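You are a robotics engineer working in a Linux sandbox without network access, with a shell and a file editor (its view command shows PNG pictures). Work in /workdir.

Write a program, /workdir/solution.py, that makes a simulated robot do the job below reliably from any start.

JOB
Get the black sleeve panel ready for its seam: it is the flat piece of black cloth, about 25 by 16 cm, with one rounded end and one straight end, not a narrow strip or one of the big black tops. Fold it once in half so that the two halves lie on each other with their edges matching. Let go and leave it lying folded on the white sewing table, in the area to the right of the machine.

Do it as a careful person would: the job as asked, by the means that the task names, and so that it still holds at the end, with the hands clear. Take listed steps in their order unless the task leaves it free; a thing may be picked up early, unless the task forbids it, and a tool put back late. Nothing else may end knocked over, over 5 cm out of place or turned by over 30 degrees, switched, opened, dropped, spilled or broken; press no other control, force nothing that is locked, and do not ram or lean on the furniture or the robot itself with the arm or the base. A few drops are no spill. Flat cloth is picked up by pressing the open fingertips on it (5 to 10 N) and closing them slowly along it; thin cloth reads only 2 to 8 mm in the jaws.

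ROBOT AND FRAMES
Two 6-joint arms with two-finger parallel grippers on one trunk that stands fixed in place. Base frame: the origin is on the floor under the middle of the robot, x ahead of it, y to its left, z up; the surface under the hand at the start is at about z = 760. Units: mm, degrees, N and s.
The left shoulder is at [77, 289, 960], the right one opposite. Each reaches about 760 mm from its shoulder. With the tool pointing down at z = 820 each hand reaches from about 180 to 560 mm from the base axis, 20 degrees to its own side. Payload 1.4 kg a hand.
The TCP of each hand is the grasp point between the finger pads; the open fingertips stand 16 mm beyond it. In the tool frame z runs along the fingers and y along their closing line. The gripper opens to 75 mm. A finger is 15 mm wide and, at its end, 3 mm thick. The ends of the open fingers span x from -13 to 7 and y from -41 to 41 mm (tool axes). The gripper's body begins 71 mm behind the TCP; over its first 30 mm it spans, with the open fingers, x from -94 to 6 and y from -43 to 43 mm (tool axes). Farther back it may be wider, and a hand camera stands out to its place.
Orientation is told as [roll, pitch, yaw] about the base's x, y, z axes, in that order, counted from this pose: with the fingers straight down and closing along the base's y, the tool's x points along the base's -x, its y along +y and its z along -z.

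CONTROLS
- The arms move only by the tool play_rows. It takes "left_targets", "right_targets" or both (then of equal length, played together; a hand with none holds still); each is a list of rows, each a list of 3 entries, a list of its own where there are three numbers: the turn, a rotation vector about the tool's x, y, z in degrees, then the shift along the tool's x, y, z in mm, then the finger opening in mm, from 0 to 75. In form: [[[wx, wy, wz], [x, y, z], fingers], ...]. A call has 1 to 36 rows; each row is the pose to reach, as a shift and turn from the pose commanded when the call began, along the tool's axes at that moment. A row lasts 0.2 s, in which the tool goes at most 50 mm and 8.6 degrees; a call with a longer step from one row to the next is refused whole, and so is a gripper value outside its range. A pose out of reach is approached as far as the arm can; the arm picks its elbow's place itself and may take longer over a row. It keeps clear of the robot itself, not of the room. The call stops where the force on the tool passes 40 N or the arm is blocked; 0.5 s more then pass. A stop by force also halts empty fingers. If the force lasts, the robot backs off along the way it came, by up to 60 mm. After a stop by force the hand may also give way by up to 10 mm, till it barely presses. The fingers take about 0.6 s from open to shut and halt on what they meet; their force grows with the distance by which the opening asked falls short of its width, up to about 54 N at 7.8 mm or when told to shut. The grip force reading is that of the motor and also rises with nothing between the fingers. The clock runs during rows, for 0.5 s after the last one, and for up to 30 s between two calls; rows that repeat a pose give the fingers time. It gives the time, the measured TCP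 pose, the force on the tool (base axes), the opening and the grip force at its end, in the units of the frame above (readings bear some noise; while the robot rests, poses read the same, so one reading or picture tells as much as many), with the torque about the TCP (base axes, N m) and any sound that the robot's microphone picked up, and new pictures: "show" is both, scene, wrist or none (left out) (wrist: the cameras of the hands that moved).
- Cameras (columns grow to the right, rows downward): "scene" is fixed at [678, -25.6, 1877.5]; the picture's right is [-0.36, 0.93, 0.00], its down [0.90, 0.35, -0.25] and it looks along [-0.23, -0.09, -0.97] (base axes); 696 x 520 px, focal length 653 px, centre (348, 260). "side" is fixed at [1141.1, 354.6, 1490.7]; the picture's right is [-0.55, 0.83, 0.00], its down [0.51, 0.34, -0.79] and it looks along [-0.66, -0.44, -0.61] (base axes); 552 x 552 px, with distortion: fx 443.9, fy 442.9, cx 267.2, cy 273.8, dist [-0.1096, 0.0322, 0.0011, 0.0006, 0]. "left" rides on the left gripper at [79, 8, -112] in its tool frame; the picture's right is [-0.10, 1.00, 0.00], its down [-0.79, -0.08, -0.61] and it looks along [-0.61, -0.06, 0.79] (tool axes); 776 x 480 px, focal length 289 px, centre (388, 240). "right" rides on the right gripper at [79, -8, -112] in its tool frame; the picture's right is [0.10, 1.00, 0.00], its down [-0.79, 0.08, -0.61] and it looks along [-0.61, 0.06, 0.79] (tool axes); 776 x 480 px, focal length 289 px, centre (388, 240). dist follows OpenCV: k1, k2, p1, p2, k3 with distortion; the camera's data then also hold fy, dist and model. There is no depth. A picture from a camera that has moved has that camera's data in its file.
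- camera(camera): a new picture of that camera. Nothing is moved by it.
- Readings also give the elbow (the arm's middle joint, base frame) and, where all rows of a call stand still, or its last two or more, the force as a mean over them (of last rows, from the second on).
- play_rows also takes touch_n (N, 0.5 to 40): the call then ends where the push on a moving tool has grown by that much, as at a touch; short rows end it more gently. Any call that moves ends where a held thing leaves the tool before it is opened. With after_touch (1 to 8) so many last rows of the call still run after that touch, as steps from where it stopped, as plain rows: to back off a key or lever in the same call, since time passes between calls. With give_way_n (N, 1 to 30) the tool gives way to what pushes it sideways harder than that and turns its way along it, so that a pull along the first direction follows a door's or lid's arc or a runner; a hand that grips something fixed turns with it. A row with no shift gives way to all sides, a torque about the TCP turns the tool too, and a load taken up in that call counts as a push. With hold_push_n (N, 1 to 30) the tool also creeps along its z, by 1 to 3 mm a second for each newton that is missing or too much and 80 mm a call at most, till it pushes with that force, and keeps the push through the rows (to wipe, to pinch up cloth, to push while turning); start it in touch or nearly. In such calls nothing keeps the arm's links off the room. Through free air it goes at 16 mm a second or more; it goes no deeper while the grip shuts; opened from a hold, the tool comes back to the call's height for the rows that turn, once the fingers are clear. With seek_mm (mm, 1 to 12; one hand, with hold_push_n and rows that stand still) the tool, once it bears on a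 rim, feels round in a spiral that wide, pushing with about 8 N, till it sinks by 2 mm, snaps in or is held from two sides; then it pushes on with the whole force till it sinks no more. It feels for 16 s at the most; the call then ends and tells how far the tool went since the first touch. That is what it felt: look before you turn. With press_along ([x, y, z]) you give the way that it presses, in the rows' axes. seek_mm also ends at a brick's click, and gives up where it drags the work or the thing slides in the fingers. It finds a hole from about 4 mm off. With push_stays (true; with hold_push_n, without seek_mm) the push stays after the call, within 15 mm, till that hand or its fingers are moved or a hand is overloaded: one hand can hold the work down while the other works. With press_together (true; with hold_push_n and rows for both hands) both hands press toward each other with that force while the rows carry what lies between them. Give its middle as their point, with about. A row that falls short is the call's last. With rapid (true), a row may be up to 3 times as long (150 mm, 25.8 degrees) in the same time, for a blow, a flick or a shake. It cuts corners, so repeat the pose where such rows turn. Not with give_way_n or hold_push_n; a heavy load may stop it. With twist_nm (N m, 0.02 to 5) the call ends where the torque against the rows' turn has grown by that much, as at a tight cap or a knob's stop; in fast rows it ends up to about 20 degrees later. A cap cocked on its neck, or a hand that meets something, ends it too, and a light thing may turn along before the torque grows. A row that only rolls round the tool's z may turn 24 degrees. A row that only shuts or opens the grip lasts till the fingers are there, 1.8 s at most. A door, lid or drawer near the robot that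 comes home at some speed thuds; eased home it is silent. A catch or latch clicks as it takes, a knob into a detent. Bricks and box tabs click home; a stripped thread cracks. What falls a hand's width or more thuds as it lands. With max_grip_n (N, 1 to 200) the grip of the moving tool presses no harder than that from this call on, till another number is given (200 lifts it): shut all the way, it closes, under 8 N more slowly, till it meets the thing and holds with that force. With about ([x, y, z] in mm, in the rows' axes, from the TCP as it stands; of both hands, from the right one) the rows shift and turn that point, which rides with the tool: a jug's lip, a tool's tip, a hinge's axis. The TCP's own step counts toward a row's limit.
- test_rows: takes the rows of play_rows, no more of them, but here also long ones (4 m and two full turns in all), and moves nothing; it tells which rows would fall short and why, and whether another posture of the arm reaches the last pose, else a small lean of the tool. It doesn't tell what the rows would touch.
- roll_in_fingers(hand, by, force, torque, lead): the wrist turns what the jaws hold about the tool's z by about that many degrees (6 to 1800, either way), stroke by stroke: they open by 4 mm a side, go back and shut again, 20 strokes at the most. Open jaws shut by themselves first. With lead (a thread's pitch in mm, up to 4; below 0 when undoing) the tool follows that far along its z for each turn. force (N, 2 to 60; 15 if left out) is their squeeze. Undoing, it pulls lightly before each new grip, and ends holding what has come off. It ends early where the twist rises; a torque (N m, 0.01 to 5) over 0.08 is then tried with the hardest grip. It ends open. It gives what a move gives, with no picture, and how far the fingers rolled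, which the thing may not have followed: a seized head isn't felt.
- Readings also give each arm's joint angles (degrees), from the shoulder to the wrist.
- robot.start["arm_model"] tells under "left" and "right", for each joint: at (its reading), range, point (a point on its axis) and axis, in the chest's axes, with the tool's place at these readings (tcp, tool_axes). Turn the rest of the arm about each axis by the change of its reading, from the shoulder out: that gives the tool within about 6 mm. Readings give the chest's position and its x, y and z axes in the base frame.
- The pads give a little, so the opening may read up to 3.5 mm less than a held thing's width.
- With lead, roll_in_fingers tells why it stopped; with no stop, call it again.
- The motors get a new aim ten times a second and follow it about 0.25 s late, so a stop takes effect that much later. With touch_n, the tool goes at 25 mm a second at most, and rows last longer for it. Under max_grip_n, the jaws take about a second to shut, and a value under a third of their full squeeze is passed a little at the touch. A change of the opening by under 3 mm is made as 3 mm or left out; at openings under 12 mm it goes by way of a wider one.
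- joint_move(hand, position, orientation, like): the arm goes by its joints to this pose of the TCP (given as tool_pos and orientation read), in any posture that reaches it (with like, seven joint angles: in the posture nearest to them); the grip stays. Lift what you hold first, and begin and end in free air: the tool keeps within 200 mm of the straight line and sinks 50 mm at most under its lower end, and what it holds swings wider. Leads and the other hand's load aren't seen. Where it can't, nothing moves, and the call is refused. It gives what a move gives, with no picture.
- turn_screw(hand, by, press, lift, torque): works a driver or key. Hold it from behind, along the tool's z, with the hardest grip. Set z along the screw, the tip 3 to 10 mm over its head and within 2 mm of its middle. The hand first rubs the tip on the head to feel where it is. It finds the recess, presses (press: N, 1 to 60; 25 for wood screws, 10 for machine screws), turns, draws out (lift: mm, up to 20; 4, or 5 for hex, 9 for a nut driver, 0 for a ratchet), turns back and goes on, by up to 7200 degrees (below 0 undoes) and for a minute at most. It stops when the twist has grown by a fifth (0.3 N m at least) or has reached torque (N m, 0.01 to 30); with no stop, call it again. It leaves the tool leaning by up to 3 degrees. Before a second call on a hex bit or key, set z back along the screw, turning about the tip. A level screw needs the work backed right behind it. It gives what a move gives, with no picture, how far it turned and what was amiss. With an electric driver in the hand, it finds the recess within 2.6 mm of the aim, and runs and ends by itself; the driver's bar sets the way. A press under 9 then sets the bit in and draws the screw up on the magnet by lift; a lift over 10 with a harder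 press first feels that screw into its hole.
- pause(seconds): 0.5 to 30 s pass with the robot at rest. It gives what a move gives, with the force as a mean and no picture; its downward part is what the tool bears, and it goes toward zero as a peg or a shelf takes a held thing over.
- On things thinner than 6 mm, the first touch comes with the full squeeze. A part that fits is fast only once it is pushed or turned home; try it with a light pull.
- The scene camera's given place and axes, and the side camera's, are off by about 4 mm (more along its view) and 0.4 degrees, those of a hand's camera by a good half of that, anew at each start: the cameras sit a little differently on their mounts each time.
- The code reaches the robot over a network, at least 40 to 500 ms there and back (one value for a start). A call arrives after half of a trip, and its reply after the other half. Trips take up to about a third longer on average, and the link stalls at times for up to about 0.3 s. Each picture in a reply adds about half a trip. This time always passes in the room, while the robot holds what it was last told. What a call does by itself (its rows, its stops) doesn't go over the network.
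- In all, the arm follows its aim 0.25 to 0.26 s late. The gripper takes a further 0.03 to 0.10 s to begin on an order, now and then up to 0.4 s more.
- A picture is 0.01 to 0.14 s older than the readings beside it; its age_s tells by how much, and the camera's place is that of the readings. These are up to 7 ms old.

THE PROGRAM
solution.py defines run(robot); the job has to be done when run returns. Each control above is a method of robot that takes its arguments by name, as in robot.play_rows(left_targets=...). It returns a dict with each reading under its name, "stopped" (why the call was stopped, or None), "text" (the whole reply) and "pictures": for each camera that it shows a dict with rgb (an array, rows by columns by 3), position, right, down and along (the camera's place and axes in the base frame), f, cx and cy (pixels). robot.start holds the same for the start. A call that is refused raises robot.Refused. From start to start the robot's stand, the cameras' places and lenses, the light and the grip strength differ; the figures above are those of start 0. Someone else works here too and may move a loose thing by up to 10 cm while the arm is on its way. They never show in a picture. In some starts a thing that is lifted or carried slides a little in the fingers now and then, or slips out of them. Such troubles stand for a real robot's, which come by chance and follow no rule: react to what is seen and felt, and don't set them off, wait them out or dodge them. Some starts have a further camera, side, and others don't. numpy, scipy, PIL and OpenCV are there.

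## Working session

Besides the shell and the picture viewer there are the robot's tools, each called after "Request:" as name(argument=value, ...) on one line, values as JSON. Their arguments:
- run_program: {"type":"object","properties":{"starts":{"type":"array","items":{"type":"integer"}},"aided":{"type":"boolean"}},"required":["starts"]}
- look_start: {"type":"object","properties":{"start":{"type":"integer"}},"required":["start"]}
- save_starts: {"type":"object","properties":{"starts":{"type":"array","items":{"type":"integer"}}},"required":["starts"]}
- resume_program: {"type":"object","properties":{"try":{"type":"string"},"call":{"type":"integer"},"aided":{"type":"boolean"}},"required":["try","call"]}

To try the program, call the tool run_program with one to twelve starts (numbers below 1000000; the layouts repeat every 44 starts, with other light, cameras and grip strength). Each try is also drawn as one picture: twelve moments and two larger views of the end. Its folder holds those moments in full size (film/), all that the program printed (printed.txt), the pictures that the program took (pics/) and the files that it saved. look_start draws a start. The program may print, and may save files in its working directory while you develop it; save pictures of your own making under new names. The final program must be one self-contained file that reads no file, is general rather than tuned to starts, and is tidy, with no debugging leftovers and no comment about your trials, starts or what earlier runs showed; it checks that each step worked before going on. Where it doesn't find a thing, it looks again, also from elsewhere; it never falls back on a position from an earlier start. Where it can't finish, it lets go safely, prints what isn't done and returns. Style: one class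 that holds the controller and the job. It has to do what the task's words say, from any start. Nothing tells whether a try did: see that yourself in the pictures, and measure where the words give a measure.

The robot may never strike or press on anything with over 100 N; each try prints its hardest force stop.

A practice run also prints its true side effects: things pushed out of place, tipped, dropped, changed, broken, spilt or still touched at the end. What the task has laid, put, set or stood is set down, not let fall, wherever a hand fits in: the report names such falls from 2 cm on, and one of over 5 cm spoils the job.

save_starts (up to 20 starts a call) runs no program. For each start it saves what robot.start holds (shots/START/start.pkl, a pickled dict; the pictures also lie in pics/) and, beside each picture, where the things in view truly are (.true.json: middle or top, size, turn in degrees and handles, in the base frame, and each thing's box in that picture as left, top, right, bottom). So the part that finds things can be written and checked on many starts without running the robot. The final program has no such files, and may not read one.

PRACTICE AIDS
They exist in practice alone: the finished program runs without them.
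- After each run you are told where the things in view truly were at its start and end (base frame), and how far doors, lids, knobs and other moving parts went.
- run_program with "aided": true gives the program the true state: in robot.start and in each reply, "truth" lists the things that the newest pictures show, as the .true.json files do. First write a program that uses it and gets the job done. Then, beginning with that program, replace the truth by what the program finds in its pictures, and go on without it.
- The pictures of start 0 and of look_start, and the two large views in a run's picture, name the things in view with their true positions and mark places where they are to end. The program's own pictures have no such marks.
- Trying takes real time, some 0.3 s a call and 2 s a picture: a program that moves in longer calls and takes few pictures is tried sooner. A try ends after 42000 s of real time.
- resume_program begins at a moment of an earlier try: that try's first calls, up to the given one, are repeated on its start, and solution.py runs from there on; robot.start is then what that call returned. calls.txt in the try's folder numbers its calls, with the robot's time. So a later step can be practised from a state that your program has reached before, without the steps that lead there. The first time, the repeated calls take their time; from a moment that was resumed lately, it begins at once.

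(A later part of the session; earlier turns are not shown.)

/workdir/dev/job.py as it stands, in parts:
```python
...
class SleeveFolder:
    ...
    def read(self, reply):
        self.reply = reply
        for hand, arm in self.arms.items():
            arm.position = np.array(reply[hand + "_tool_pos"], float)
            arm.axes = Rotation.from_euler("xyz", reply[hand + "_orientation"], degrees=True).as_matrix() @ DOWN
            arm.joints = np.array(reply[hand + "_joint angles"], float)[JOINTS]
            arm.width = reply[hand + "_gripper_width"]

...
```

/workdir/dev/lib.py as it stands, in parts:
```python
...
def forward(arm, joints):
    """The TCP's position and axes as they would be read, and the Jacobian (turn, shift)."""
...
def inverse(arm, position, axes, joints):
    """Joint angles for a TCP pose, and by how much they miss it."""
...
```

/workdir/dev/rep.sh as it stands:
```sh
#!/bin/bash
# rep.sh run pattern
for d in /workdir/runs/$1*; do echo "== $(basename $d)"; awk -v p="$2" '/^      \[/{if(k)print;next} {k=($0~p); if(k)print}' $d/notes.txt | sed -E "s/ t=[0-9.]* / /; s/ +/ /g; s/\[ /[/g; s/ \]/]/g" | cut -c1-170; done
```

```bash
cd /workdir/dev; cat > t16.py <<'E'
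import pickle,sys,numpy as np
exec(open('lib.py').read())
np.set_printoptions(precision=2,suppress=True,linewidth=200)
st,L=pickle.load(open(f'/workdir/runs/{sys.argv[1]}/log.pkl','rb'))
for i in range(int(sys.argv[3]),int(sys.argv[4])):
    tag,r,arms,s=L[i-1]; a=SimpleNamespace(**arms[sys.argv[2]])
    j=inverse(a,*a.command,a.joints)[0]
    print(i,tag,r['clock'],'cmd-read',a.command[0]-a.position,'lag',j-a.joints,'joints',a.joints,'F',r[sys.argv[2]+'_wrist_force'],'model',forward(a,a.joints)[0]-a.position)
E
python3 t16.py 016_start13 left 2 20; ./rep.sh 016_start13 '.' | sed -n '32,90p' | grep -v '^ \[' | cut -c1-120
```

```text
2 fold.sight 7.7 cmd-read [ 0.44 -3.48 -2.05] lag [ 0.3   0.95 -1.06  0.57 -0.41 -0.41] joints [ 23.4  42.   68.2  58.5  67.2 -64.2] F [-9.9, 4.0, -1.5] model [0.56 0.33 0.43]
3 fold.sight 10.2 cmd-read [-1.68  0.07 -4.84] lag [ 0.19  0.56  0.12 -0.17  0.23 -0.18] joints [ 31.7  33.6 121.9 -28.3  79.3 -68.2] F [0.8, 0.0, 1.5] model [ 0.13  0.07 -0.06]
4 fold.sight 12.9 cmd-read [0.05 1.   1.83] lag [-0.22 -0.85  1.35 -0.77 -0.32  0.  ] joints [ 22.2  70.9  31.8  65.4  57.9 -63.7] F [10.7, -3.7, -0.8] model [-0.36 -0.14 -0.1 ]
5 pinch.sight 14.7 cmd-read [ 0.64  0.55 -6.12] lag [-0.23  1.97 -2.42  1.19 -0.53 -0.37] joints [ 21.7  74.2  32.8  62.5  57.2 -64.1] F [-4.3, 1.8, 1.3] model [ 0.51 -0.28  0.47]
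6 survey.park 16.8 cmd-read [-1.16  0.17  5.61] lag [ 0.05 -0.35 -0.6   0.84  0.08  0.42] joints [ 21.6  70.5  22.6  73.6  57.1 -63.4] F [4.6, -0.8, 0.7] model [ 0.14  0.07 -0.02]
7 survey.park 20.4 cmd-read [1.36 0.05 4.94] lag [ 0.26 -0.48 -0.92  0.78 -0.   -0.08] joints [-35.1  -9.3 122.2  67.2  90.4 -34.3] F [0.2, -1.3, -1.4] model [-0.29 -0.12 -0.39]
8 fold.sight 25.3 cmd-read [-0.17 -2.85 -2.55] lag [ 0.19  0.73 -0.73  0.26 -0.5  -0.2 ] joints [ 23.5  42.2  67.9  58.8  67.3 -64.4] F [-6.0, 3.0, -0.8] model [-0.24  0.49 -0.39]
9 fold.sight 27.8 cmd-read [-2.42 -0.34 -4.03] lag [ 0.3   0.48  0.33 -0.4   0.37 -0.08] joints [ 31.6  33.7 121.6 -28.   79.2 -68.3] F [0.6, -0.4, 3.0] model [ 0.17 -0.14  0.65]
10 fold.sight 30.3 cmd-read [ 2.27 -0.67 -1.56] lag [-0.13 -0.76  2.13 -2.12 -0.51  0.1 ] joints [ 22.1  71.1  30.4  67.1  58.1 -63.8] F [-0.9, -0.9, -0.5] model [0.45 0.34 0.26]
11 pinch.sight 32.1 cmd-read [1.94 0.32 4.03] lag [-0.21 -2.36  4.   -2.36 -0.35 -0.14] joints [ 21.8  82.1  18.   70.7  56.8 -63.8] F [-0.2, 0.1, -0.1] model [-0.17 -0.   -0.04]
12 pinch.settle 33.2 cmd-read [-7.68  4.36 -5.18] lag [-0.16  0.36  0.25  1.72 -0.04  0.08] joints [ 21.5  74.6  31.1  61.8  56.5 -64.5] F [7.1, -2.7, -0.5] model [ 0.26 -0.22  0.17]
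13 pinch.settle 34.1 cmd-read [ 0.16  2.11 -0.75] lag [-0.16 -1.32  2.81 -1.62  0.33  0.47] joints [ 21.5  79.3  23.9  69.3  56.8 -64.5] F [9.1, -3.8, -1.9] model [ 0.05 -0.29  0.04]
14 pinch.press 37.2 cmd-read [-17.14  15.2  -46.43] lag [-0.05  3.62  2.59 -0.61  2.73 -0.3 ] joints [ 21.6  77.3  28.2  65.3  57.  -64.2] F [-1.8, 1.0, 10.8] model [ 0.07 -0.47  0.43]
15 pinch.fingers 39.8 cmd-read [-19.14  16.8  -46.53] lag [-0.05  3.51  2.7  -0.02  2.93 -0.3 ] joints [ 21.6  77.4  28.1  64.7  56.8 -64.2] F [-2.5, 0.4, 10.3] model [ 0.22 -0.32  0.28]
16 carry.p 41.1 cmd-read [-13.71  12.34 -30.95] lag [ 0.05  2.4   1.5   0.76  2.52 -0.2 ] joints [ 21.5  76.9  29.   64.1  56.4 -64.2] F [1.2, -0.5, 7.0] model [ 0.32 -0.37  0.45]
17 p.fingers 42.1 cmd-read [-13.71  12.24 -30.85] lag [ 0.05  2.31  1.48  0.67  2.52 -0.2 ] joints [ 21.5  77.   29.   64.2  56.4 -64.2] F [0.4, 0.5, 6.4] model [-0.36 -0.21 -0.42]
18 carry.p 43.5 cmd-read [-13.71  12.24 -30.85] lag [ 0.05  2.31  1.48  0.67  2.52 -0.2 ] joints [ 21.5  77.   29.   64.2  56.4 -64.2] F [-0.8, 0.9, 7.6] model [-0.36 -0.21 -0.42]
19 p.fingers 44.9 cmd-read [-13.71  12.24 -30.85] lag [ 0.05  2.31  1.48  0.67  2.52 -0.2 ] joints [ 21.5  77.   29.   64.2  56.4 -64.2] F [-0.5, 0.0, 6.4] model [-0.36 -0.21 -0.42]
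 cal True share 0.76 rms 0.57
 cal True share 1.00 rms 0.28
#12 pinch.settle |l [561.3 33.7 777.7] Fz -0 w 28.0 g 0 |r [541.2 -105.7 766.9] Fz 0 w 28.4 g 0
#13 pinch.settle |l [546.8 40.6 764.5] Fz -2 w 28.0 g 0 |r [541.3 -105.7 767.] Fz 1 w 28.4 g 0
#14 pinch.press |l [551.2 38.5 763.6] Fz 11 w 28.0 g 0 |r [540. -106. 758.] Fz 9 w 28.0 g 0
#15 pinch.fingers |l [553.4 36.8 763.8] Fz 10 w 1.6 g 56 |r [537.8 -106.5 758.3] Fz 9 w 1.6 g 50
#16 carry.p |l [553.4 36.5 764.7] Fz 7 w 1.6 g 56 |r [537.7 -106. 759.2] Fz 5 w 1.6 g 50
INJECT (1, 3, ['right'])
#17 p.fingers |l [553.5 36.6 764.6] Fz 6 w 1.6 g 56 |r [538. -106.2 759.1] Fz 5 w 11.6 g 0
#18 carry.p |l [553.4 36.6 764.6] Fz 8 w 1.6 g 56 |r [526.6 -119.2 760.3] Fz 0 w 11.6 g 0
#19 p.fingers |l [553.4 36.6 764.6] Fz 6 w 1.6 g 56 |r [527.8 -120.6 760.9] Fz 1 w 1.2 g 55
SETBACK the cloth did not stay in the fingers
#20 let_go.let_go |l [554.5 35.9 776.1] Fz -2 w 1.6 g 56 |r [527.9 -120.7 760.9] Fz 0 w 1.2 g 55
#21 let_go.let_go |l [554. 36.2 775.2] Fz -0 w 1.6 g 56 |r [529. -118.8 775.4] Fz -1 w 1.2 g 55
#22 let_go.fingers |l [553.5 36.4 775.1] Fz -0 w 27.6 g 0 |r [529.5 -119.2 778.2] Fz -1 w 28.4 g 0
#23 survey.park |l [553.1 36.4 847.6] Fz -2 w 27.6 g 0 |r [528.6 -119.6 854.2] Fz -1 w 28.4 g 0
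#24 survey.park |l [197.1 429.1 926.5] Fz -2 w 27.6 g 0 |r [199.8 -428.3 929.7] Fz 0 w 28.4 g 0
 SURVEY flat [-0.8 485.5 -9.6] area 0.941 lying 0.85
#25 fold.sight |l [489. 83. 869.9] Fz -2 w 27.6 g 0 |r [485.8 -147.6 870.1] Fz -2 w 28.4 g 0
 cal True share 1.00 rms 0.24
 cal True share 0.99 rms 0.22
 still True
#26 fold.sight |l [508.6 39.9 815.4] Fz 4 w 27.6 g 0 |r [505.9 -103.6 813.4] Fz 2 w 28.4 g 0
 cal True share 0.98 rms 0.46
 cal True share 0.96 rms 0.44
#27 fold.sight |l [547.9 39.2 809.6] Fz 1 w 27.6 g 0 |r [532.6 -103.2 805.4] Fz 1 w 28.4 g 0
 cal True share 0.97 rms 0.44
 cal True share 0.96 rms 0.36
#28 pinch.sight |l [549.1 38.3 775.] Fz 1 w 27.6 g 0 |r [533.7 -103.5 768.] Fz 0 w 28.4 g 0
 cal True share 0.98 rms 0.37
 cal True share 0.95 rms 0.32
#29 pinch.settle |l [546.4 41.5 767.5] Fz 1 w 27.6 g 0 |r [534. -103.2 768.3] Fz 1 w 28.4 g 0
#30 pinch.press |l [546.8 42.1 756.3] Fz 8 w 27.6 g 0 |r [534. -103. 758.6] Fz 8 w 28.4 g 0
#31 pinch.fingers |l [548.7 39.4 759.9] Fz 9 w 1.6 g 56 |r [532.7 -102.1 759.] Fz 10 w 1.6 g 56
#32 c.carry |l [547.4 40.6 783.] Fz -2 w 1.6 g 56 |r [531.9 -102.3 782.4] Fz -2 w 1.6 g 56
#33 c.carry |l [547.8 42.6 834.5] Fz -2 w 1.6 g 56 |r [549.4 -100.9 829.8] Fz -1 w 1.6 g 56
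#34 c.carry |l [535.8 41.2 841.7] Fz -2 w 1.6 g 56 |r [535.5 -102.8 829.4] Fz -2 w 1.6 g 56
 track None [1.3 552.1 -12.6] share 0.88 rms 0.99
#35 c.carry |l [504.1 38.2 798.6] Fz 2 w 1.6 g 56 |r [515.4 -106.7 792.1] Fz 3 w 1.6 g 56
 track None [-0.3 550.4 -11.] share 0.99 rms 0.76
#36 fold |l [487.4 39.9 768.9] Fz 2 w 1.6 g 56 |r [498.8 -104.9 769.3] Fz 2 w 1.6 g 56
#37 fold.settle |l [492.2 40.7 772.8] Fz -3 w 1.6 g 56 |r [500.8 -102.4 771.6] Fz -5 w 1.6 g 56
```

```bash
cd /workdir/dev && cat lib.py
```

```text
"""Fold the black sleeve panel in half along its long axis, with both hands.

The fixed camera gives the panel's outline.  The hand cameras, matched against
that outline, tell where the fingertips truly are.  Both hands pinch the far
long edge, lift it till the cloth hangs, and roll it down onto the near edge.

A pose on the table is (turn, x, y).  In the panel's own frame the first
coordinate runs across it, away from the robot, and the second along it.
"""
from types import SimpleNamespace

import cv2
import numpy as np
from scipy import ndimage
from scipy.optimize import least_squares
from scipy.spatial import cKDTree
from scipy.spatial.transform import Rotation

TABLE = 760.0
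SIDE = {"left": 1, "right": -1}
DOWN = np.diag([-1.0, 1.0, -1.0])
UP = np.array([0.0, 0.0, 1.0])
TIP = np.array([4.0, 0.0, 16.0])  # the fingers' end, in the tool frame
JOINTS = [0, 1, 3, 4, 5, 6]  # the readings that belong to real joints
ELBOW = 2
FRICTION = np.array([0.2, 0.75, 0.65, 0.4, 0.4, 0.25])  # degrees of dead band
STIFFNESS = np.array([80.0, 80, 80, 40, 10, 10])  # N m per radian
# Spread of an arm's unknown errors: joint zeros, base shift, tool shift, base turn, sag.
ERROR_PRIOR = np.diag(np.r_[[2.2] * 6, 8, 8, 4, [2] * 3, [0.4] * 3, [0.6] * 3] ** 2)


# ---------------------------------------------------------------- geometry

def rot(vector):
    return Rotation.from_rotvec(vector, degrees=True).as_matrix()


def rotvec(matrix):
    return Rotation.from_matrix(matrix).as_rotvec(degrees=True)


def flat_turn(angle):
    c, s = np.cos(np.radians(angle)), np.sin(np.radians(angle))
    return np.array([[c, -s], [s, c]])


def place(pose, points):
    """From the panel's frame to the table."""
    return np.asarray(points, float) @ flat_turn(pose[0]).T + pose[1:]


def unplace(pose, points):
    """From the table to the panel's frame."""
    return (np.asarray(points, float) - pose[1:]) @ flat_turn(pose[0])


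def above(xy, height=1.0):
    """Points at this height over the table."""
    xy = np.asarray(xy, float)
    return np.concatenate([xy, np.full(xy.shape[:-1] + (1,), TABLE + height)], -1)


def attitude(hand, turn, lean, tilt=0.0):
    """Jaws closing across the panel, the hand leaning out to its own side and
    the fingers tilted to point away from the robot."""
    return rot([0, 0, turn]) @ rot([0, -tilt, 0]) @ rot([0, 0, -90 * SIDE[hand]]) @ DOWN @ rot([0, -lean, 0])


def resample(outline, step=2.0):
    closed = np.vstack([outline, outline[:1]])
    run = np.r_[0, np.cumsum(np.linalg.norm(np.diff(closed, axis=0), axis=1))]
    at = np.linspace(0, run[-1], int(run[-1] / step), endpoint=False)
    return np.c_[np.interp(at, run, closed[:, 0]), np.interp(at, run, closed[:, 1])]


def area(outline):
    x, y = outline.T
    return 0.5 * np.sum(x * np.roll(y, -1) - y * np.roll(x, -1))


def normals(outline):
    tangent = np.roll(outline, -2, 0) - np.roll(outline, 2, 0)
    tangent /= np.linalg.norm(tangent, axis=1)[:, None] + 1e-9
    return np.c_[tangent[:, 1], -tangent[:, 0]]


def main_axes(outline):
    """The pose of the centroid, with the second axis along the shape and to the left."""
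    m = cv2.moments(outline.astype(np.float32))
    turn = np.degrees(0.5 * np.arctan2(2 * m["mu11"], m["mu20"] - m["mu02"])) % 180 - 90
    return np.array([turn, m["m10"] / m["m00"], m["m01"] / m["m00"]])


def mirror_pose(outline):
    """The pose on the outline's line of symmetry, and how far the halves differ."""
    first, tree = main_axes(outline), cKDTree(resample(outline, 0.5))

    def pose_of(x):
        return np.r_[first[0] + x[0], place(first, [x[1], 0])]

    def misfit(x):
        pose = pose_of(x)
        return tree.query(place(pose, unplace(pose, outline) * [-1, 1]))[0]

    fit = least_squares(misfit, [0.0, 0.0], loss="soft_l1")
    return pose_of(fit.x), np.sqrt(np.mean(fit.fun ** 2))


def fit_pattern(pattern, outline):
    """The pose that lays the pattern on most of the outline, and each outline point's distance from it."""
    tree, centre = cKDTree(resample(pattern, 0.5)), main_axes(outline)
    middle = main_axes(pattern)[1:]

    def misfit(pose):
        return tree.query(unplace(pose, outline))[0]

    guesses = [np.r_[turn, centre[1:] - flat_turn(turn) @ (middle + [aside, 0])]
               for turn in centre[0] + np.array([0, -15, 15, 180, 165, 195]) for aside in (0, -30, 30)]
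    best = min((least_squares(misfit, guess, loss="arctan", f_scale=4.0, max_nfev=25) for guess in guesses),
               key=lambda fit: fit.cost)
    return np.r_[(best.x[0] + 180) % 360 - 180, best.x[1:]], best.fun


def span_at(shape, along):
    """Where a shape begins and ends across the panel, at this place along it."""
    across = shape[np.abs(shape[:, 1] - along) < 2, 0]
    return np.array([across.min(), across.max()]) if len(across) else np.zeros(2)


def edge_ends(pattern):
    """For each hand, the place along the panel where the long edges end on its side."""
    return {hand: pattern[np.argmax(pattern @ [1, 0.35 * side]), 1] for hand, side in SIDE.items()}


# ------------------------------------------------------------------ vision

def project(cam, points):
    ray = np.asarray(points, float) - np.asarray(cam["position"])
    depth = np.maximum(ray @ np.asarray(cam["along"]), 1e-3)
    x, y = ray @ np.asarray(cam["right"]) / depth, ray @ np.asarray(cam["down"]) / depth
    if "dist" in cam:
        k1, k2, p1, p2, k3 = cam["dist"]
        r2 = x * x + y * y
        gain = 1 + k1 * r2 + k2 * r2 ** 2 + k3 * r2 ** 3
        x, y = (x * gain + 2 * p1 * x * y + p2 * (r2 + 2 * x * x),
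                y * gain + p1 * (r2 + 2 * y * y) + 2 * p2 * x * y)
    return np.stack([cam["cx"] - 0.5 + cam["f"] * x, cam["cy"] - 0.5 + cam.get("fy", cam["f"]) * y], -1)


def gray(cam):
    return cam["rgb"].astype(np.float32).mean(2)


def brightness(cam, xy):
    """What the camera sees at these places on the table; NaN outside its picture."""
    uv = project(cam, above(xy))
    return ndimage.map_coordinates(gray(cam), [uv[..., 1], uv[..., 0]], order=1, cval=np.nan)


def disc(size):
    return cv2.getStructuringElement(cv2.MORPH_ELLIPSE, (size, size))


def dark_shapes(cam):
    """Outlines of the broad black things on the table; cords and narrow strips are left out."""
    corner = np.array([170, -480])
    top = brightness(cam, np.moveaxis(np.mgrid[:620, :860], 0, -1) + corner)
    black, white = np.nanpercentile(top, [2, 70])
    dark = (np.nan_to_num(top, nan=white) < black + 0.35 * (white - black)).astype(np.uint8)
    dark = cv2.morphologyEx(dark, cv2.MORPH_OPEN, disc(9))
    dark &= cv2.dilate(cv2.morphologyEx(dark, cv2.MORPH_OPEN, disc(41)), disc(41))
    shapes = []
    for contour in cv2.findContours(dark, cv2.RETR_EXTERNAL, cv2.CHAIN_APPROX_NONE)[0]:
        outline = contour[:, 0, ::-1].astype(float) + corner
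        if abs(area(outline)) < 6000:
            continue
        outline = outline if area(outline) > 0 else outline[::-1]
        outline = resample(ndimage.gaussian_filter1d(outline, 2, axis=0, mode="wrap"))
        out, steps = normals(outline), np.arange(-8, 8.01, 0.25)
        profile = np.nan_to_num(brightness(cam, outline[:, None] + steps[:, None] * out[:, None]), nan=white)
        low, high = profile[:, :6].mean(1), profile[:, -6:].mean(1)
        light = np.clip((profile - low[:, None]) / np.maximum(high - low, 1)[:, None] * 5 - 2, 0, 1)
        shift = np.where(high - low > 0.3 * (white - black), 8.125 - 0.25 * light.sum(1), 0)
        outline = outline + np.clip(shift, -5, 5)[:, None] * out
        shapes.append(resample(ndimage.gaussian_filter1d(outline, 0.8, axis=0, mode="wrap")))
    return shapes


def flat_panel(shapes):
    """Pose and pattern of the shape that has the size and symmetry of the open panel."""
    for outline in shapes:
        if 22000 < area(outline) < 42000:
            pose, misfit = mirror_pose(outline)
            pattern = unplace(pose, outline)
            width, length = np.ptp(pattern, axis=0)
            if misfit < 2.0 and 130 < width < 190 and 215 < length < 285:
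                return pose, pattern
    return None


def still_there(cam, outline):
    """Whether enough of the outline shows black against white to pin it in both directions."""
    out = normals(outline)
    seen = out[brightness(cam, outline - 4 * out) < 0.4 * brightness(cam, outline + 4 * out)]
    return np.linalg.eigvalsh(seen.T @ seen)[0] > 10


def hand_view(arm, cam):
    """Dark-to-light edge points in a hand's picture, their normals, and what the fingers hide."""
    hidden = np.zeros(cam["rgb"].shape[:2], np.uint8)
    w = arm.width / 2
    finger = np.array([(7, w, 16), (7, w + 3, 16), (-13, w, 16), (-94, w, -71),
                       (6, w + 28, -55), (6, w + 28, -75), (6, w, -75)])
    body = np.array([(x, y, z) for x in (6, -20) for y in (-50, 50) for z in (-58, -120)])
    for part in (finger, finger * [1, -1, 1], body):
        corners = project(cam, arm.position + part @ arm.axes.T).astype(np.int32)
        cv2.fillConvexPoly(hidden, cv2.convexHull(corners), 1)
    hidden = cv2.dilate(hidden, np.ones((15, 15), np.uint8)) > 0
    hidden[:7] = hidden[-7:] = hidden[:, :7] = hidden[:, -7:] = True

    image, near = cv2.GaussianBlur(gray(cam), (0, 0), 1.0), np.ones((9, 9), np.uint8)
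    low, high = cv2.erode(image, near), cv2.dilate(image, near)
    slope = np.dstack([cv2.Sobel(image, cv2.CV_32F, 1, 0), cv2.Sobel(image, cv2.CV_32F, 0, 1)]) / 8
    steep = np.linalg.norm(slope, axis=2) + 1e-6
    offset = ((low + high) / 2 - image) / steep
    edge = ((low < 0.42 * high) & (high > 0.5 * np.percentile(image, 75)) & (np.abs(offset) < 0.55)
            & (steep > 0.1 * (high - low)) & ~hidden)
    towards_light = slope[edge] / steep[edge][:, None]
    return np.argwhere(edge)[:, ::-1] + towards_light * offset[edge][:, None], towards_light, hidden


def align(views, predict, guess, spread, gates):
    """Find the parameters that lay a predicted outline on the edges of the views.

    predict(x) gives, for each view, the outline's pixels and those of points just outside it.
    """
    x, prior = guess.copy(), np.linalg.inv(spread)
    if any(len(edges) == 0 for edges, _, _ in views):
        return None
    for gate in np.repeat(gates, 2):
        pairs, in_view = [], 0
        for (edges, light, hidden), (uv, outside) in zip(views, predict(x)):
            out = np.gradient(uv, axis=0)[:, ::-1] * [1, -1]
            out *= (np.sign(np.sum(out * (outside - uv), 1)) / (np.linalg.norm(out, axis=1) + 1e-9))[:, None]
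            column, row = np.clip(uv, 0, np.array(hidden.shape[::-1]) - 1).astype(int).T
            visible = ~hidden[row, column]
            distance, nearest = cKDTree(np.c_[edges, light * gate * 1.5]).query(np.c_[uv, out * gate * 1.5])
            good = visible & (distance < 1.3 * gate)
            pairs.append((good, edges[nearest[good]], light[nearest[good]]))
            in_view += visible.sum()

        def misfit(x):
            return np.concatenate([np.sum((uv[good] - edges) * light, 1)
                                   for (uv, _), (good, edges, light) in zip(predict(x), pairs)])

        error = misfit(x)
        if len(error) < 20:
            return None
        slope = np.stack([(misfit(x + dx) - error) / 1e-3 for dx in np.eye(len(x)) * 1e-3], 1)
        weight = 1 / (6 * (max(gate / 3, 0.7) ** 2 + error ** 2))
        information = slope.T @ (slope * weight[:, None])
        x = x - np.linalg.solve(information + prior, slope.T @ (weight * error) + prior @ (x - guess))
    return SimpleNamespace(x=x, information=information, share=len(error) / in_view,
                           rms=np.sqrt(np.mean(misfit(x) ** 2)))


# -------------------------------------------------------------- kinematics

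def arm_model(start, hand):
    model = start["arm_model"][hand]
    chest, origin = np.array(start["chest axes"]).T, np.array(start["chest position"])
    axes = np.array(model["axis"])[JOINTS] @ chest.T
    limits = np.array(model["range"], float)[JOINTS].T
    limits[0, ELBOW] = 22.0  # never quite stretched out
    return SimpleNamespace(
        zero=np.array(model["at"])[JOINTS], limits=limits,
        joint_points=np.array(model["point"])[JOINTS] @ chest.T + origin,
        joint_axes=axes / np.linalg.norm(axes, axis=1)[:, None],
        zero_position=chest @ model["tcp"] + origin,
        zero_axes=Rotation.from_matrix(chest @ np.array(model["tool_axes"]).T).as_matrix(),
        errors=np.zeros(len(ERROR_PRIOR)), spread=ERROR_PRIOR)


def forward(arm, joints):
    """The TCP's position and axes as they would be read, and the Jacobian (turn, shift)."""
    turn, shift, axes, points = np.eye(3), np.zeros(3), [], []
    for axis, point, angle in zip(arm.joint_axes, arm.joint_points, joints - arm.zero):
        axes.append(turn @ axis)
        points.append(turn @ point + shift)
        step = rot(axis * angle)
        shift, turn = shift + turn @ (point - step @ point), turn @ step
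    position, axes = turn @ arm.zero_position + shift, np.array(axes)
    return position, turn @ arm.zero_axes, np.vstack([axes.T, np.radians(np.cross(axes, position - points)).T])


def inverse(arm, position, axes, joints):
    """Joint angles for a TCP pose, and by how much they miss it."""
    for _ in range(40):
        at, at_axes, jacobian = forward(arm, joints)
        miss = np.r_[rotvec(axes @ at_axes.T), position - at]
        if np.abs(miss).max() < 0.01:
            break
        damping = 0.003 + 0.1 * np.linalg.norm(miss)
        for _ in range(2):  # the second pass leaves out joints that stand at a limit
            step = np.linalg.solve(jacobian.T @ jacobian + damping * np.eye(6), jacobian.T @ miss)
            jacobian = jacobian * ~((joints <= arm.limits[0]) & (step < 0) | (joints >= arm.limits[1]) & (step > 0))
        joints = np.clip(joints + step / max(1, np.abs(step).max() / 15), *arm.limits)
    return joints, np.abs(miss).max()


def error_basis(arm, joints):
    """How each of the arm's errors turns and shifts the true tool from where it is read."""
    position, axes, jacobian = forward(arm, joints)
    none, same = np.zeros((3, 3)), np.eye(3)
    base_turn = np.vstack([same, np.radians(np.cross(same, position - arm.joint_points[0])).T])
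    sag = jacobian[:, 1:4] * jacobian[5, 1:4] / np.radians(400)
    return np.hstack([jacobian, np.vstack([none, same]), np.vstack([none, axes]), base_turn, sag])


def true_tip(arm):
    error = error_basis(arm, arm.joints) @ arm.errors
    axes = rot(error[:3]) @ arm.axes
    return arm.position + error[3:] + axes @ TIP, axes


def true_camera(arm, cam, error=None):
    error = error_basis(arm, arm.joints) @ arm.errors if error is None else error
    turn = rot(error[:3])
    return dict(cam, position=turn @ (cam["position"] - arm.position) + arm.position + error[3:],
                **{name: turn @ cam[name] for name in ("right", "down", "along")})


def joints_for(arm, tip, axes, joints):
    """Joint angles that put the fingertips truly at this pose, and by how much they miss it."""
    error = np.zeros(6)
    for _ in range(3):
        joints, miss = inverse(arm, tip - axes @ TIP - error[3:], rot(-error[:3]) @ axes, joints)
        error = error_basis(arm, joints) @ arm.errors
    return joints, miss


def elbow_bend(arm, tip, axes):
    """How far the elbow is still bent with the fingertips at this pose; zero if it is out of reach."""
    joints, miss = joints_for(arm, tip, axes, arm.joints)
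    return joints[ELBOW] if miss < 0.5 else 0.0


def command_for(arm, tip, axes, before, push=0.0):
    """The pose to command, coming from the joint angles `before`, so that the soft joints
    end with the fingertips at this pose and pushing down with this force."""
    joints, _ = joints_for(arm, tip, axes, before)
    _, read_axes, jacobian = forward(arm, joints)
    force = -push * UP
    torque = (np.degrees(jacobian[3:]).T @ force + jacobian[:3].T @ np.cross(read_axes @ TIP, force)) / 1000
    wind = np.degrees(torque / STIFFNESS)
    lead = wind + FRICTION * np.clip((joints + wind - before) / 0.4, -1, 1)
    return forward(arm, joints + lead)[:2], joints


def calibrate(arm, cam, outline, lying):
    """Learn the arm's errors from where its camera sees the part of the outline that is lying
    on the table; False if that isn't there."""
    basis = error_basis(arm, arm.joints)
    guess = basis @ arm.errors
    spread = basis @ arm.spread @ basis.T + np.diag(np.r_[[0.15] * 3, [0.7] * 3] ** 2)
    rim, outside = above(outline[lying]), above((outline + normals(outline))[lying])
    if len(rim) < 20:
        return False

    def predict(error):
        true = true_camera(arm, cam, error)
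        return [(project(true, rim), project(true, outside))]

    gates = [60, 40, 25, 15, 8, 4, 2.5, 2][0 if np.trace(spread[3:, 3:]) > 64 else 3:]
    fit = align([hand_view(arm, cam)], predict, guess, spread, gates)
    if fit is None or fit.share < 0.75 or fit.rms > 0.8:
        return False
    news, inverse_spread = fit.x - guess, np.linalg.inv(spread)
    if news @ inverse_spread @ news > 60:
        return False
    gain = arm.spread @ basis.T @ inverse_spread
    arm.errors = arm.errors + gain @ news
    arm.spread = arm.spread - gain @ (spread - np.linalg.inv(fit.information + inverse_spread)) @ gain.T
    return True
```

```bash
cd /workdir/dev && cat job.py; cat mk.sh final.sh rep.sh; cat x3.py; cat res.py
```

```text
class Setback(Exception):
    """A step did not work; the job goes on from a new look at the table."""


class SleeveFolder:
    """The controller of both arms, and the job."""

    ROUNDS = 12  # looks at the table, each followed by the step that is then due
    PARKING = ((200.0, 430.0), (150.0, 490.0))
    LEANS = (25.0, 30.0, 35.0)  # outward lean keeps the grippers apart; more of it reaches farther
    DEPTH, GAP = 22.0, 6.0  # in a pinch one finger stands this far on the cloth, the other this far off it
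    INSET = 14.0  # of the grips, from the ends of the long edge
    ROLL = 3.0  # puts the finger that is off the cloth firmly on the table
    PINCH_PUSH, SLIDE_PUSH, SQUEEZE = 7.0, 3.0, 45.0
    TILT = 45.0  # of the fingers while they lay the upper half down
    COMMITTED = 46.0  # with the grips nearer than this to the near edge, one hand can finish the fold
    LANDING = (18.0, 14.0)  # the fingertips let go this far from the near edge and this high

    def __init__(self, robot):
        self.robot = robot
        self.arms = {hand: arm_model(robot.start, hand) for hand in SIDE}
        self.read(robot.start)
        for arm in self.arms.values():
            arm.command, arm.opening, arm.was_stopped = (arm.position, arm.axes), 75.0, False
        self.home, self.pattern = flat_panel(dark_shapes(robot.start["pictures"]["scene"])) or (None, None)
        self.pose = self.outline = self.lying = None
        self.steady = False

    # ---------------------------------------------------------- controller

    def read(self, reply):
        self.reply = reply
        for hand, arm in self.arms.items():
            arm.position = np.array(reply[hand + "_tool_pos"], float)
            arm.axes = Rotation.from_euler("xyz", reply[hand + "_orientation"], degrees=True).as_matrix() @ DOWN
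            arm.joints = np.array(reply[hand + "_joint angles"], float)[JOINTS]
            arm.width = reply[hand + "_gripper_width"]

    def play(self, paths, **options):
        """Play rows of (position, axes, opening) for each hand; False if the call was stopped."""
        for hand, path in paths.items():
            position, axes = self.arms[hand].command
            options[hand + "_targets"] = [
                [rotvec(axes.T @ a).tolist(), (axes.T @ (p - position)).tolist(), float(opening)]
                for p, a, opening in path]
        self.read(self.robot.play_rows(**options))
        for hand, path in paths.items():
            arm = self.arms[hand]
            arm.command = (arm.position, arm.axes) if self.reply["stopped"] else path[-1][:2]
            arm.opening = path[-1][2]
            arm.was_stopped |= bool(self.reply["stopped"])
        return not self.reply["stopped"]

    def stream(self, commands, step=30.0, turn=7.0, hold=1, opening=None, **options):
        """Take the hands together through their lists of commanded poses."""
        paths = {hand: [] for hand in commands}
        ends = {hand: [self.arms[hand].command] + poses for hand, poses in commands.items()}
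        for legs in zip(*(zip(poses, poses[1:]) for poses in ends.values())):
            moves = [(p, a, q - p, rotvec(a.T @ b)) for (p, a), (q, b) in legs]
            rows = 1 + int(max(max(np.linalg.norm(d) / step, np.linalg.norm(w) / turn) for _, _, d, w in moves))
            for hand, (p, a, d, w) in zip(commands, moves):
                width = self.arms[hand].opening if opening is None else opening
                paths[hand] += [(p + d * k, a @ rot(w * k), width) for k in np.arange(1, rows + 1) / rows]
        for path in paths.values():
            path += path[-1:] * hold
        for first in range(0, len(path), 36):
            last = first + 36 >= len(path)
            if not self.play({hand: rows[first:first + 36] for hand, rows in paths.items()},
                             **(options if last else {})):
                return False
        return True

    def follow(self, *stations, **options):
        """Move the fingertips through true poses; a station is {hand: (tip, axes[, push])}."""
        commands = {hand: [] for hand in stations[0]}
        for hand in commands:
            joints = self.arms[hand].joints
            for station in stations:
                tip, axes, *push = station[hand]
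                command, joints = command_for(self.arms[hand], tip, axes, joints, *push)
                commands[hand].append(command)
        return self.stream(commands, **options)

    def settle(self, station, rounds=2):
        """Take out what the joints' friction has left of the way to a station."""
        for _ in range(rounds):
            commands = {}
            for hand, (tip, axes) in station.items():
                arm = self.arms[hand]
                if np.linalg.norm((true_tip(arm)[0] - tip) * [1, 1, 0.4]) > 1.5:
                    goal, _ = joints_for(arm, tip, axes, arm.joints)
                    left = goal - arm.joints
                    lag = inverse(arm, *arm.command, arm.joints)[0] - arm.joints
                    way = np.sign(left)
                    lead = np.where(np.abs(left) > 0.08, way * np.maximum(way * lag, 0.8 * FRICTION), lag - left)
                    commands[hand] = [forward(arm, goal + lead)[:2]]
            if not commands or not self.stream(commands, hold=0):
                return

    def fingers(self, openings, hands=SIDE, **options):
        """Take the jaws through these openings while the arms stand still."""
        return self.play({hand: [(*self.arms[hand].command, w) for w in openings] for hand in hands}, **options)

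    def shifted(self, offset, hands=SIDE):
        """The station that lies this far from where the fingertips are."""
        tips = {hand: true_tip(self.arms[hand]) for hand in hands}
        return {hand: (tip + offset, axes) for hand, (tip, axes) in tips.items()}

    def station(self, spots, height, leans, tilt=0.0, pose=None):
        """Each hand over its spot of the panel's frame."""
        pose = self.pose if pose is None else pose
        return {hand: (above(place(pose, spot), height), attitude(hand, pose[0], leans[hand], tilt))
                for hand, spot in spots.items()}

    def choose_leans(self, spots, poses):
        """For each hand, the least lean at which it reaches its spot at all these poses; None if one can't."""
        leans = {}
        for hand, spot in spots.items():
            for leans[hand] in self.LEANS:
                goals = [self.station({hand: spot}, 0, leans, pose=pose)[hand] for pose in poses]
                bend = min(elbow_bend(self.arms[hand], *goal) for goal in goals)
                if bend > 42:
                    break
            if bend < 28:
                return None
        return leans

    def move(self, *stations, **options):
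        if not self.follow(*stations, **options):
            raise Setback("a hand was stopped on its way")

    def press(self, stations, push):
        """Set the fingertips down at the first station and take them on through the others, pushing down."""
        pushing = [{hand: (*goal, push) for hand, goal in station.items()} for station in stations]
        self.move(stations[0], *pushing, step=6)

    def holding(self):
        return [hand for hand, arm in self.arms.items() if arm.opening == 0 and arm.width > 0.25]

    def let_go(self):
        """Open the jaws that are shut, near the table if they hold the cloth."""
        for hand in self.holding():
            height = true_tip(self.arms[hand])[0][2] - TABLE
            self.follow(self.shifted((15 - height) * UP, [hand]), step=8)
        shut = [hand for hand, arm in self.arms.items() if arm.opening < 12]
        if shut:
            self.fingers([self.DEPTH + self.GAP] * 2, shut)

    def park(self, x, y):
        """Raise the hands and take them to the sides, clear of the work and of the cameras' view."""
        low = [hand for hand, arm in self.arms.items() if true_tip(arm)[0][2] < TABLE + 70]
        if low:
            self.follow(self.shifted(75 * UP, low), step=20, hold=0)
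        self.follow({hand: (above([x, side * y], 170), DOWN) for hand, side in SIDE.items()}, step=40)
        for hand, arm in self.arms.items():
            if arm.was_stopped:  # a stop leaves the commanded pose uncertain; a joint move sets it anew
                arm.was_stopped = False
                position, axes = arm.command
                angles = Rotation.from_matrix(axes @ DOWN).as_euler("xyz", degrees=True)
                self.read(self.robot.joint_move(hand=hand, position=position.tolist(), orientation=angles.tolist(),
                                                like=self.reply[hand + "_joint angles"]))

    # ------------------------------------------------------------- looking

    def overviews(self):
        """Pictures of the table from the fixed cameras, with the hands in one place after another."""
        for x, y in self.PARKING:
            self.park(x, y)
            yield self.robot.camera(camera="scene")["pictures"]["scene"]
        if "side" in self.robot.start["pictures"]:
            yield self.robot.camera(camera="side")["pictures"]["side"]

    def find_outline(self):
        for picture in self.overviews():
            shapes = dark_shapes(picture)
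            if self.pattern is None:
                self.home, self.pattern = flat_panel(shapes) or (None, None)
            if self.pattern is None:
                continue
            away = {np.linalg.norm(main_axes(shape)[1:] - self.home[1:]): shape for shape in shapes
                    if 0.25 < area(shape) / area(self.pattern) < 1.15}
            if away and min(away) < 230:
                return away[min(away)]
        raise Setback("the sleeve panel was not found")

    def survey(self):
        """Find the panel and tell how it lies: "folded", "flat" or "untidy"."""
        before, self.outline = self.outline, self.find_outline()
        self.steady = before is not None and cKDTree(before).query(self.outline)[0].max() < 4
        for arm in self.arms.values():
            arm.trusted = arm.errors, arm.spread
            arm.spread = arm.spread + 0.25 * (ERROR_PRIOR - arm.spread)
        share = area(self.outline) / area(self.pattern)
        if 0.42 < share < 0.515:
            for side in (1, -1):
                half = resample(np.c_[side * np.maximum(side * self.pattern[:, 0], 0), self.pattern[:, 1]])
                if fit_pattern(half, self.outline)[1].max() < 14:
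                    return "folded"
        self.pose, distances = fit_pattern(self.pattern, self.outline)
        if abs(self.pose[0]) > 90:
            self.pattern, self.pose[0] = -self.pattern, self.pose[0] - 180 * np.sign(self.pose[0])
        self.lying = distances < 4
        return "flat" if share > 0.88 and distances.max() < 22 else "untidy"

    def sight(self, station, overview=False, **options):
        """Go to a station and calibrate the hands on the panel.  If it isn't seen as expected,
        it may have been moved, unless two looks at the table have shown it in the same place."""
        overview = overview and not self.steady
        self.move(station, show="both" if overview else "wrist", **options)
        pictures = self.reply["pictures"]
        seen = [calibrate(self.arms[hand], pictures[hand], self.outline, self.lying) for hand in station]
        if not self.steady and (not all(seen) or overview and not still_there(pictures["scene"], self.outline)):
            for arm in self.arms.values():
                arm.errors, arm.spread = arm.trusted
            raise Setback("the panel was not seen where it was expected")

    def track(self, within):
        """Update the panel's pose from this much of its near side, which still lies on the table."""
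        lying = self.pattern[:, 0] < self.pattern[:, 0].min() + within
        rim, outside = self.pattern[lying], (self.pattern + normals(self.pattern))[lying]
        pictures = [(arm, self.reply["pictures"][hand]) for hand, arm in self.arms.items()]
        cams = [true_camera(*picture) for picture in pictures]

        def predict(pose):
            return [(project(cam, above(place(pose, rim))), project(cam, above(place(pose, outside))))
                    for cam in cams]

        fit = align([hand_view(*picture) for picture in pictures], predict, self.pose,
                    np.diag([5.0, 15, 15]) ** 2, [40, 25, 15, 8, 4, 3])
        if fit is not None and fit.share > 0.6:
            self.pose = fit.x

    # --------------------------------------------------------------- steps

    def pinch(self, spots, leans, depth=DEPTH):
        """Press the open fingertips down astride a long edge and close them; raises if a hand comes up empty."""
        side = np.sign(spots["left"][0])
        middles = {hand: spot + [side * (self.GAP - depth) / 2, 0] for hand, spot in spots.items()}
        ready, down = (self.station(middles, height, leans, -side * self.ROLL) for height in (8, 0))
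        self.sight(ready, step=12, opening=depth + self.GAP)
        self.settle(ready)
        for _ in range(3):
            self.press([down], self.PINCH_PUSH)
            if self.fingers([0] * 4, max_grip_n=self.SQUEEZE):
                break
            for arm in self.arms.values():
                arm.opening = arm.width if arm.width > 3 else 0
        self.carry(self.shifted(10 * UP), self.shifted(25 * UP), step=6)

    def carry(self, *stations, **options):
        if not self.follow(*stations, **options) or len(self.holding()) < 2:
            raise Setback("the cloth did not stay in the fingers")

    def far_grips(self):
        """A spot for each hand near its end of the far long edge."""
        shape = unplace(self.pose, self.outline)
        alongs = {hand: end - SIDE[hand] * self.INSET for hand, end in edge_ends(self.pattern).items()}
        return {hand: np.array([span_at(shape, along)[1], along]) for hand, along in alongs.items()}

    def work_pose(self):
        """Where the panel first lay, square to the robot, or as much nearer as the hands need."""
        poses = [np.array([0, self.home[1] - nearer, self.home[2]]) for nearer in range(0, 100, 15)]
        return next((pose for pose in poses if self.choose_leans(self.far_grips(), [pose + [0, 15, 0]])), poses[-1])

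    def slide(self, goal):
        """Drag the flat panel to a pose under the open fingertips."""
        poses = np.linspace(self.pose, goal, 4)
        for across in (35, 0, -35, -55) if goal[1] > self.pose[1] else (-35, -55, 0, 35):
            spots = {hand: np.array([across, end - SIDE[hand] * 20]) for hand, end in edge_ends(self.pattern).items()}
            leans = self.choose_leans(spots, poses)
            if leans:
                break
        else:
            raise Setback("the panel lies out of reach")
        self.sight(self.station(spots, 110, leans, 10), overview=True, opening=20)
        self.sight(self.station(spots, 45, leans))
        self.move(self.station(spots, 8, leans), step=12, hold=0)
        self.press([self.station(spots, 0, leans, pose=pose) for pose in poses], self.SLIDE_PUSH)
        self.move(self.shifted(20 * UP), step=10, hold=0)

    def open_out(self):
        """Take the panel by a single layer of a long edge, let it hang from both hands, and lay it down flat."""
        shape, ends = unplace(self.pose, self.outline), edge_ends(self.pattern)
        places = []
        for along in np.linspace(ends["right"] + self.INSET, ends["left"] - self.INSET, 16):
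            seen, whole = span_at(shape, along), span_at(self.pattern, along)
            single = min(2 * np.ptp(seen) - np.ptp(whole), 30)
            places += [(single if abs(edge - due) < 8 else 0, np.array([edge, along]))
                       for edge, due in zip(seen, whole)]
        pairs = [(min(a, b) + 0.1 * (left[1] - right[1]), min(a, b), {"left": left, "right": right})
                 for a, left in places for b, right in places if left[0] * right[0] > 0 and left[1] - right[1] > 115]
        for _, single, spots in sorted(pairs, key=lambda pair: -pair[0]):
            leans = self.choose_leans(spots, [self.pose])
            if leans:
                break
        else:
            raise Setback("no free edge of the panel is within reach")
        side = np.sign(spots["left"][0])
        self.sight(self.station({hand: [0, along + 30 * SIDE[hand]] for hand, (_, along) in spots.items()},
                                110, leans, 10), overview=True)
        self.sight(self.station(spots, 45, leans))
        self.pinch(spots, leans, np.clip(single - 6, 14, self.DEPTH))

        def over(across, height, tilt, pose=None):
            return self.station({hand: [side * across, along] for hand, (_, along) in spots.items()},
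                                height, leans, tilt, pose)

        goal = self.work_pose()
        self.carry(over(50, 90, 10), over(10, 150, 10), step=10)
        self.carry(*(over(across, height, tilt, goal) for across, height, tilt in
                     ((-65, 155, 15), (-60, 130, 15), (-30, 95, 20), (15, 50, 25), (45, 22, 25), (65, 12, 25))),
                   step=10)
        self.let_go()
        self.move(self.shifted(np.array([20 * side, 0, 25])), step=8, hold=0)

    def fold(self, spots, leans):
        """Pinch the far edge with both hands, lift it, and roll it down onto the near edge."""
        self.sight(self.station({hand: [0, along + 45 * SIDE[hand]] for hand, (_, along) in spots.items()},
                                110, dict.fromkeys(SIDE, self.LEANS[0])), overview=True, opening=self.DEPTH + self.GAP)
        self.sight(self.station({hand: [20, along] for hand, (_, along) in spots.items()}, 45, leans, self.TILT))
        self.sight(self.station({hand: spot - [10, 0] for hand, spot in spots.items()}, 45, leans))
        self.pinch(spots, leans)
        widths = {hand: -span_at(self.pattern, along)[0] for hand, (_, along) in spots.items()}
        half = np.mean(list(widths.values()))

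        def over(reach, height, slope, tilt):
            """The grips this far beyond the near edge and this high, the cloth rising to them at this slope."""
            station = {}
            for hand, (_, along) in spots.items():
                dx, dz = (widths[hand] - half) * flat_turn(slope)[:, 0]
                station.update(self.station({hand: [reach - half + dx, along - SIDE[hand]]}, height + dz, leans, tilt))
            return station

        # The lift draws the lower half outward, onto the far half of where the panel first lay.
        span, pull = 2 * half - self.DEPTH, self.home[1] + half + 5 - self.pose[1]
        self.pose[1] += pull
        try:
            self.carry(over(max(span - pull, 60), 55, 60, 4), over(66, 80, 85, 10), step=6, turn=4)
            self.carry(over(50, 80, 95, self.TILT), step=6, turn=4, show="wrist")
            self.track(53)
            self.carry(over(44, 62, 120, self.TILT), over(32, 40, 145, self.TILT), step=6, show="wrist")
        except Setback:
            tips = [unplace(self.pose, true_tip(self.arms[hand])[0][:2]) for hand in self.holding()]
            if not tips:
                raise
            if tips[0][0] + half > self.COMMITTED:  # lay the cloth back flat and begin again
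                self.follow(over(60, 90, 85, 25), over(span - 15, 55, 45, 25), over(span, 20, 10, 25), step=8)
                raise
            self.move(over(32, 40, 145, self.TILT), step=6, show="wrist")
        self.track(58)
        landing = over(*self.LANDING, 180, self.TILT)
        if not self.follow(landing, step=5):
            self.follow(landing, step=5)
        self.settle(landing)
        self.fingers([12, 12])
        back = np.r_[-flat_turn(self.pose[0])[:, 0], 0]
        self.move(self.shifted(12 * back + 6 * UP), self.shifted(30 * back + 25 * UP), step=6, hold=0)

    def advance(self, state):
        """Take the step that is due for a panel in this state."""
        turn, outward, aside = self.pose - np.r_[0, self.home[1:]]
        if abs(turn) > 50:
            raise Setback("the panel lies turned too far for both hands")
        if state == "untidy":
            return self.open_out()
        spots = self.far_grips()
        leans = self.choose_leans(spots, [self.pose])
        if leans and abs(turn) < 12 and -70 < outward < 60 and abs(aside) < 25:
            return self.fold(spots, leans)
        self.slide(self.work_pose())

    def run(self):
        trouble = "the halves do not lie on each other"
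        for rounds_left in range(self.ROUNDS, -1, -1):
            try:
                state = self.survey()
                if state == "folded":
                    print("The sleeve panel lies folded in half on the table.")
                    return
                if rounds_left:
                    self.advance(state)
            except (Setback, self.robot.Refused) as setback:
                trouble = str(setback)
                self.let_go()
        print(f"Not done: the sleeve panel is not folded in half ({trouble}).")
#!/bin/bash
cd /workdir/dev; (cat lib.py job.py dev.py $1; echo "CFG=$2") > ../solution.py; python3 -m py_compile ../solution.py; date
#!/bin/bash
cd /workdir/dev; (cat lib.py; echo; cat job.py; printf '\n\ndef run(robot):\n    SleeveFolder(robot).run()\n') > ../solution.py; python3 -m py_compile ../solution.py; date
#!/bin/bash
# rep.sh run pattern
for d in /workdir/runs/$1*; do echo "== $(basename $d)"; awk -v p="$2" '/^      \[/{if(k)print;next} {k=($0~p); if(k)print}' $d/notes.txt | sed -E "s/ t=[0-9.]* / /; s/ +/ /g; s/\[ /[/g; s/ \]/]/g" | cut -c1-170; done
def experiment(J,shove=None,slip=None,landing=None,rounds=None):
    """shove: displace the panel first; slip: (carry call, row, hands) lost once; landing: first fold lands there"""
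    if rounds is not None: J.ROUNDS=rounds
    if shove is not None:
        J.survey(); J.slide(J.pose+shove)
    if slip:
        carry,play=J.carry,J.play; n=[0]
        def p(paths,**kw):
            J.play=play
            play({h:r[:slip[1]] for h,r in paths.items()}); J.note('INJECT',slip)
            J.fingers([12],slip[2]); J.stream({h:[(J.arms[h].command[0]-22*J.arms[h].command[1][:,2],J.arms[h].command[1])] for h in slip[2]},step=8); J.fingers([0,0,0],slip[2])
            for a in J.arms.values(): a.was_stopped=True
            return False
        def c(*a,**k):
            n[0]+=1
            if n[0]==slip[0]: J.play=p
            return carry(*a,**k)
        J.carry=c
    if landing:
        fold=J.fold; good=J.LANDING
        def f(*a):
            J.LANDING=landing; J.fold=fold
            try: fold(*a)
            finally: J.LANDING=good
        J.fold=f
    J.run()
import pickle,glob,sys,numpy as np,re
np.set_printoptions(precision=0,suppress=True,linewidth=200)
for d in sorted(sum([glob.glob(f'/workdir/runs/{p}*') for p in sys.argv[1:]],[]),key=lambda d:(d.split('_')[0],int(re.findall(r'start(\d+)',d)[0]))):
    st,L=pickle.load(open(d+'/log.pkl','rb')); r=L[-1][1]
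    p=[t for t in r['truth'] if 'sleeve' in t['name']][0]; c=np.array(p['own_corners']); N=open(d+'/notes.txt').read()
    w=[(l[1]['left_gripper_width'],l[1]['right_gripper_width']) for l in L if l[0].endswith('carry')]
    print(d[14:],'open',p['lies_open'],'top',p['top_z']-760,'cuff',c[1]-c[0],'shoulder',c[2]-c[3],'near x',c[[0,3],0],'w',w[:1],w[-1:],'stops',N.count('stopped'),'setbacks',N.count('SETBACK'))
```

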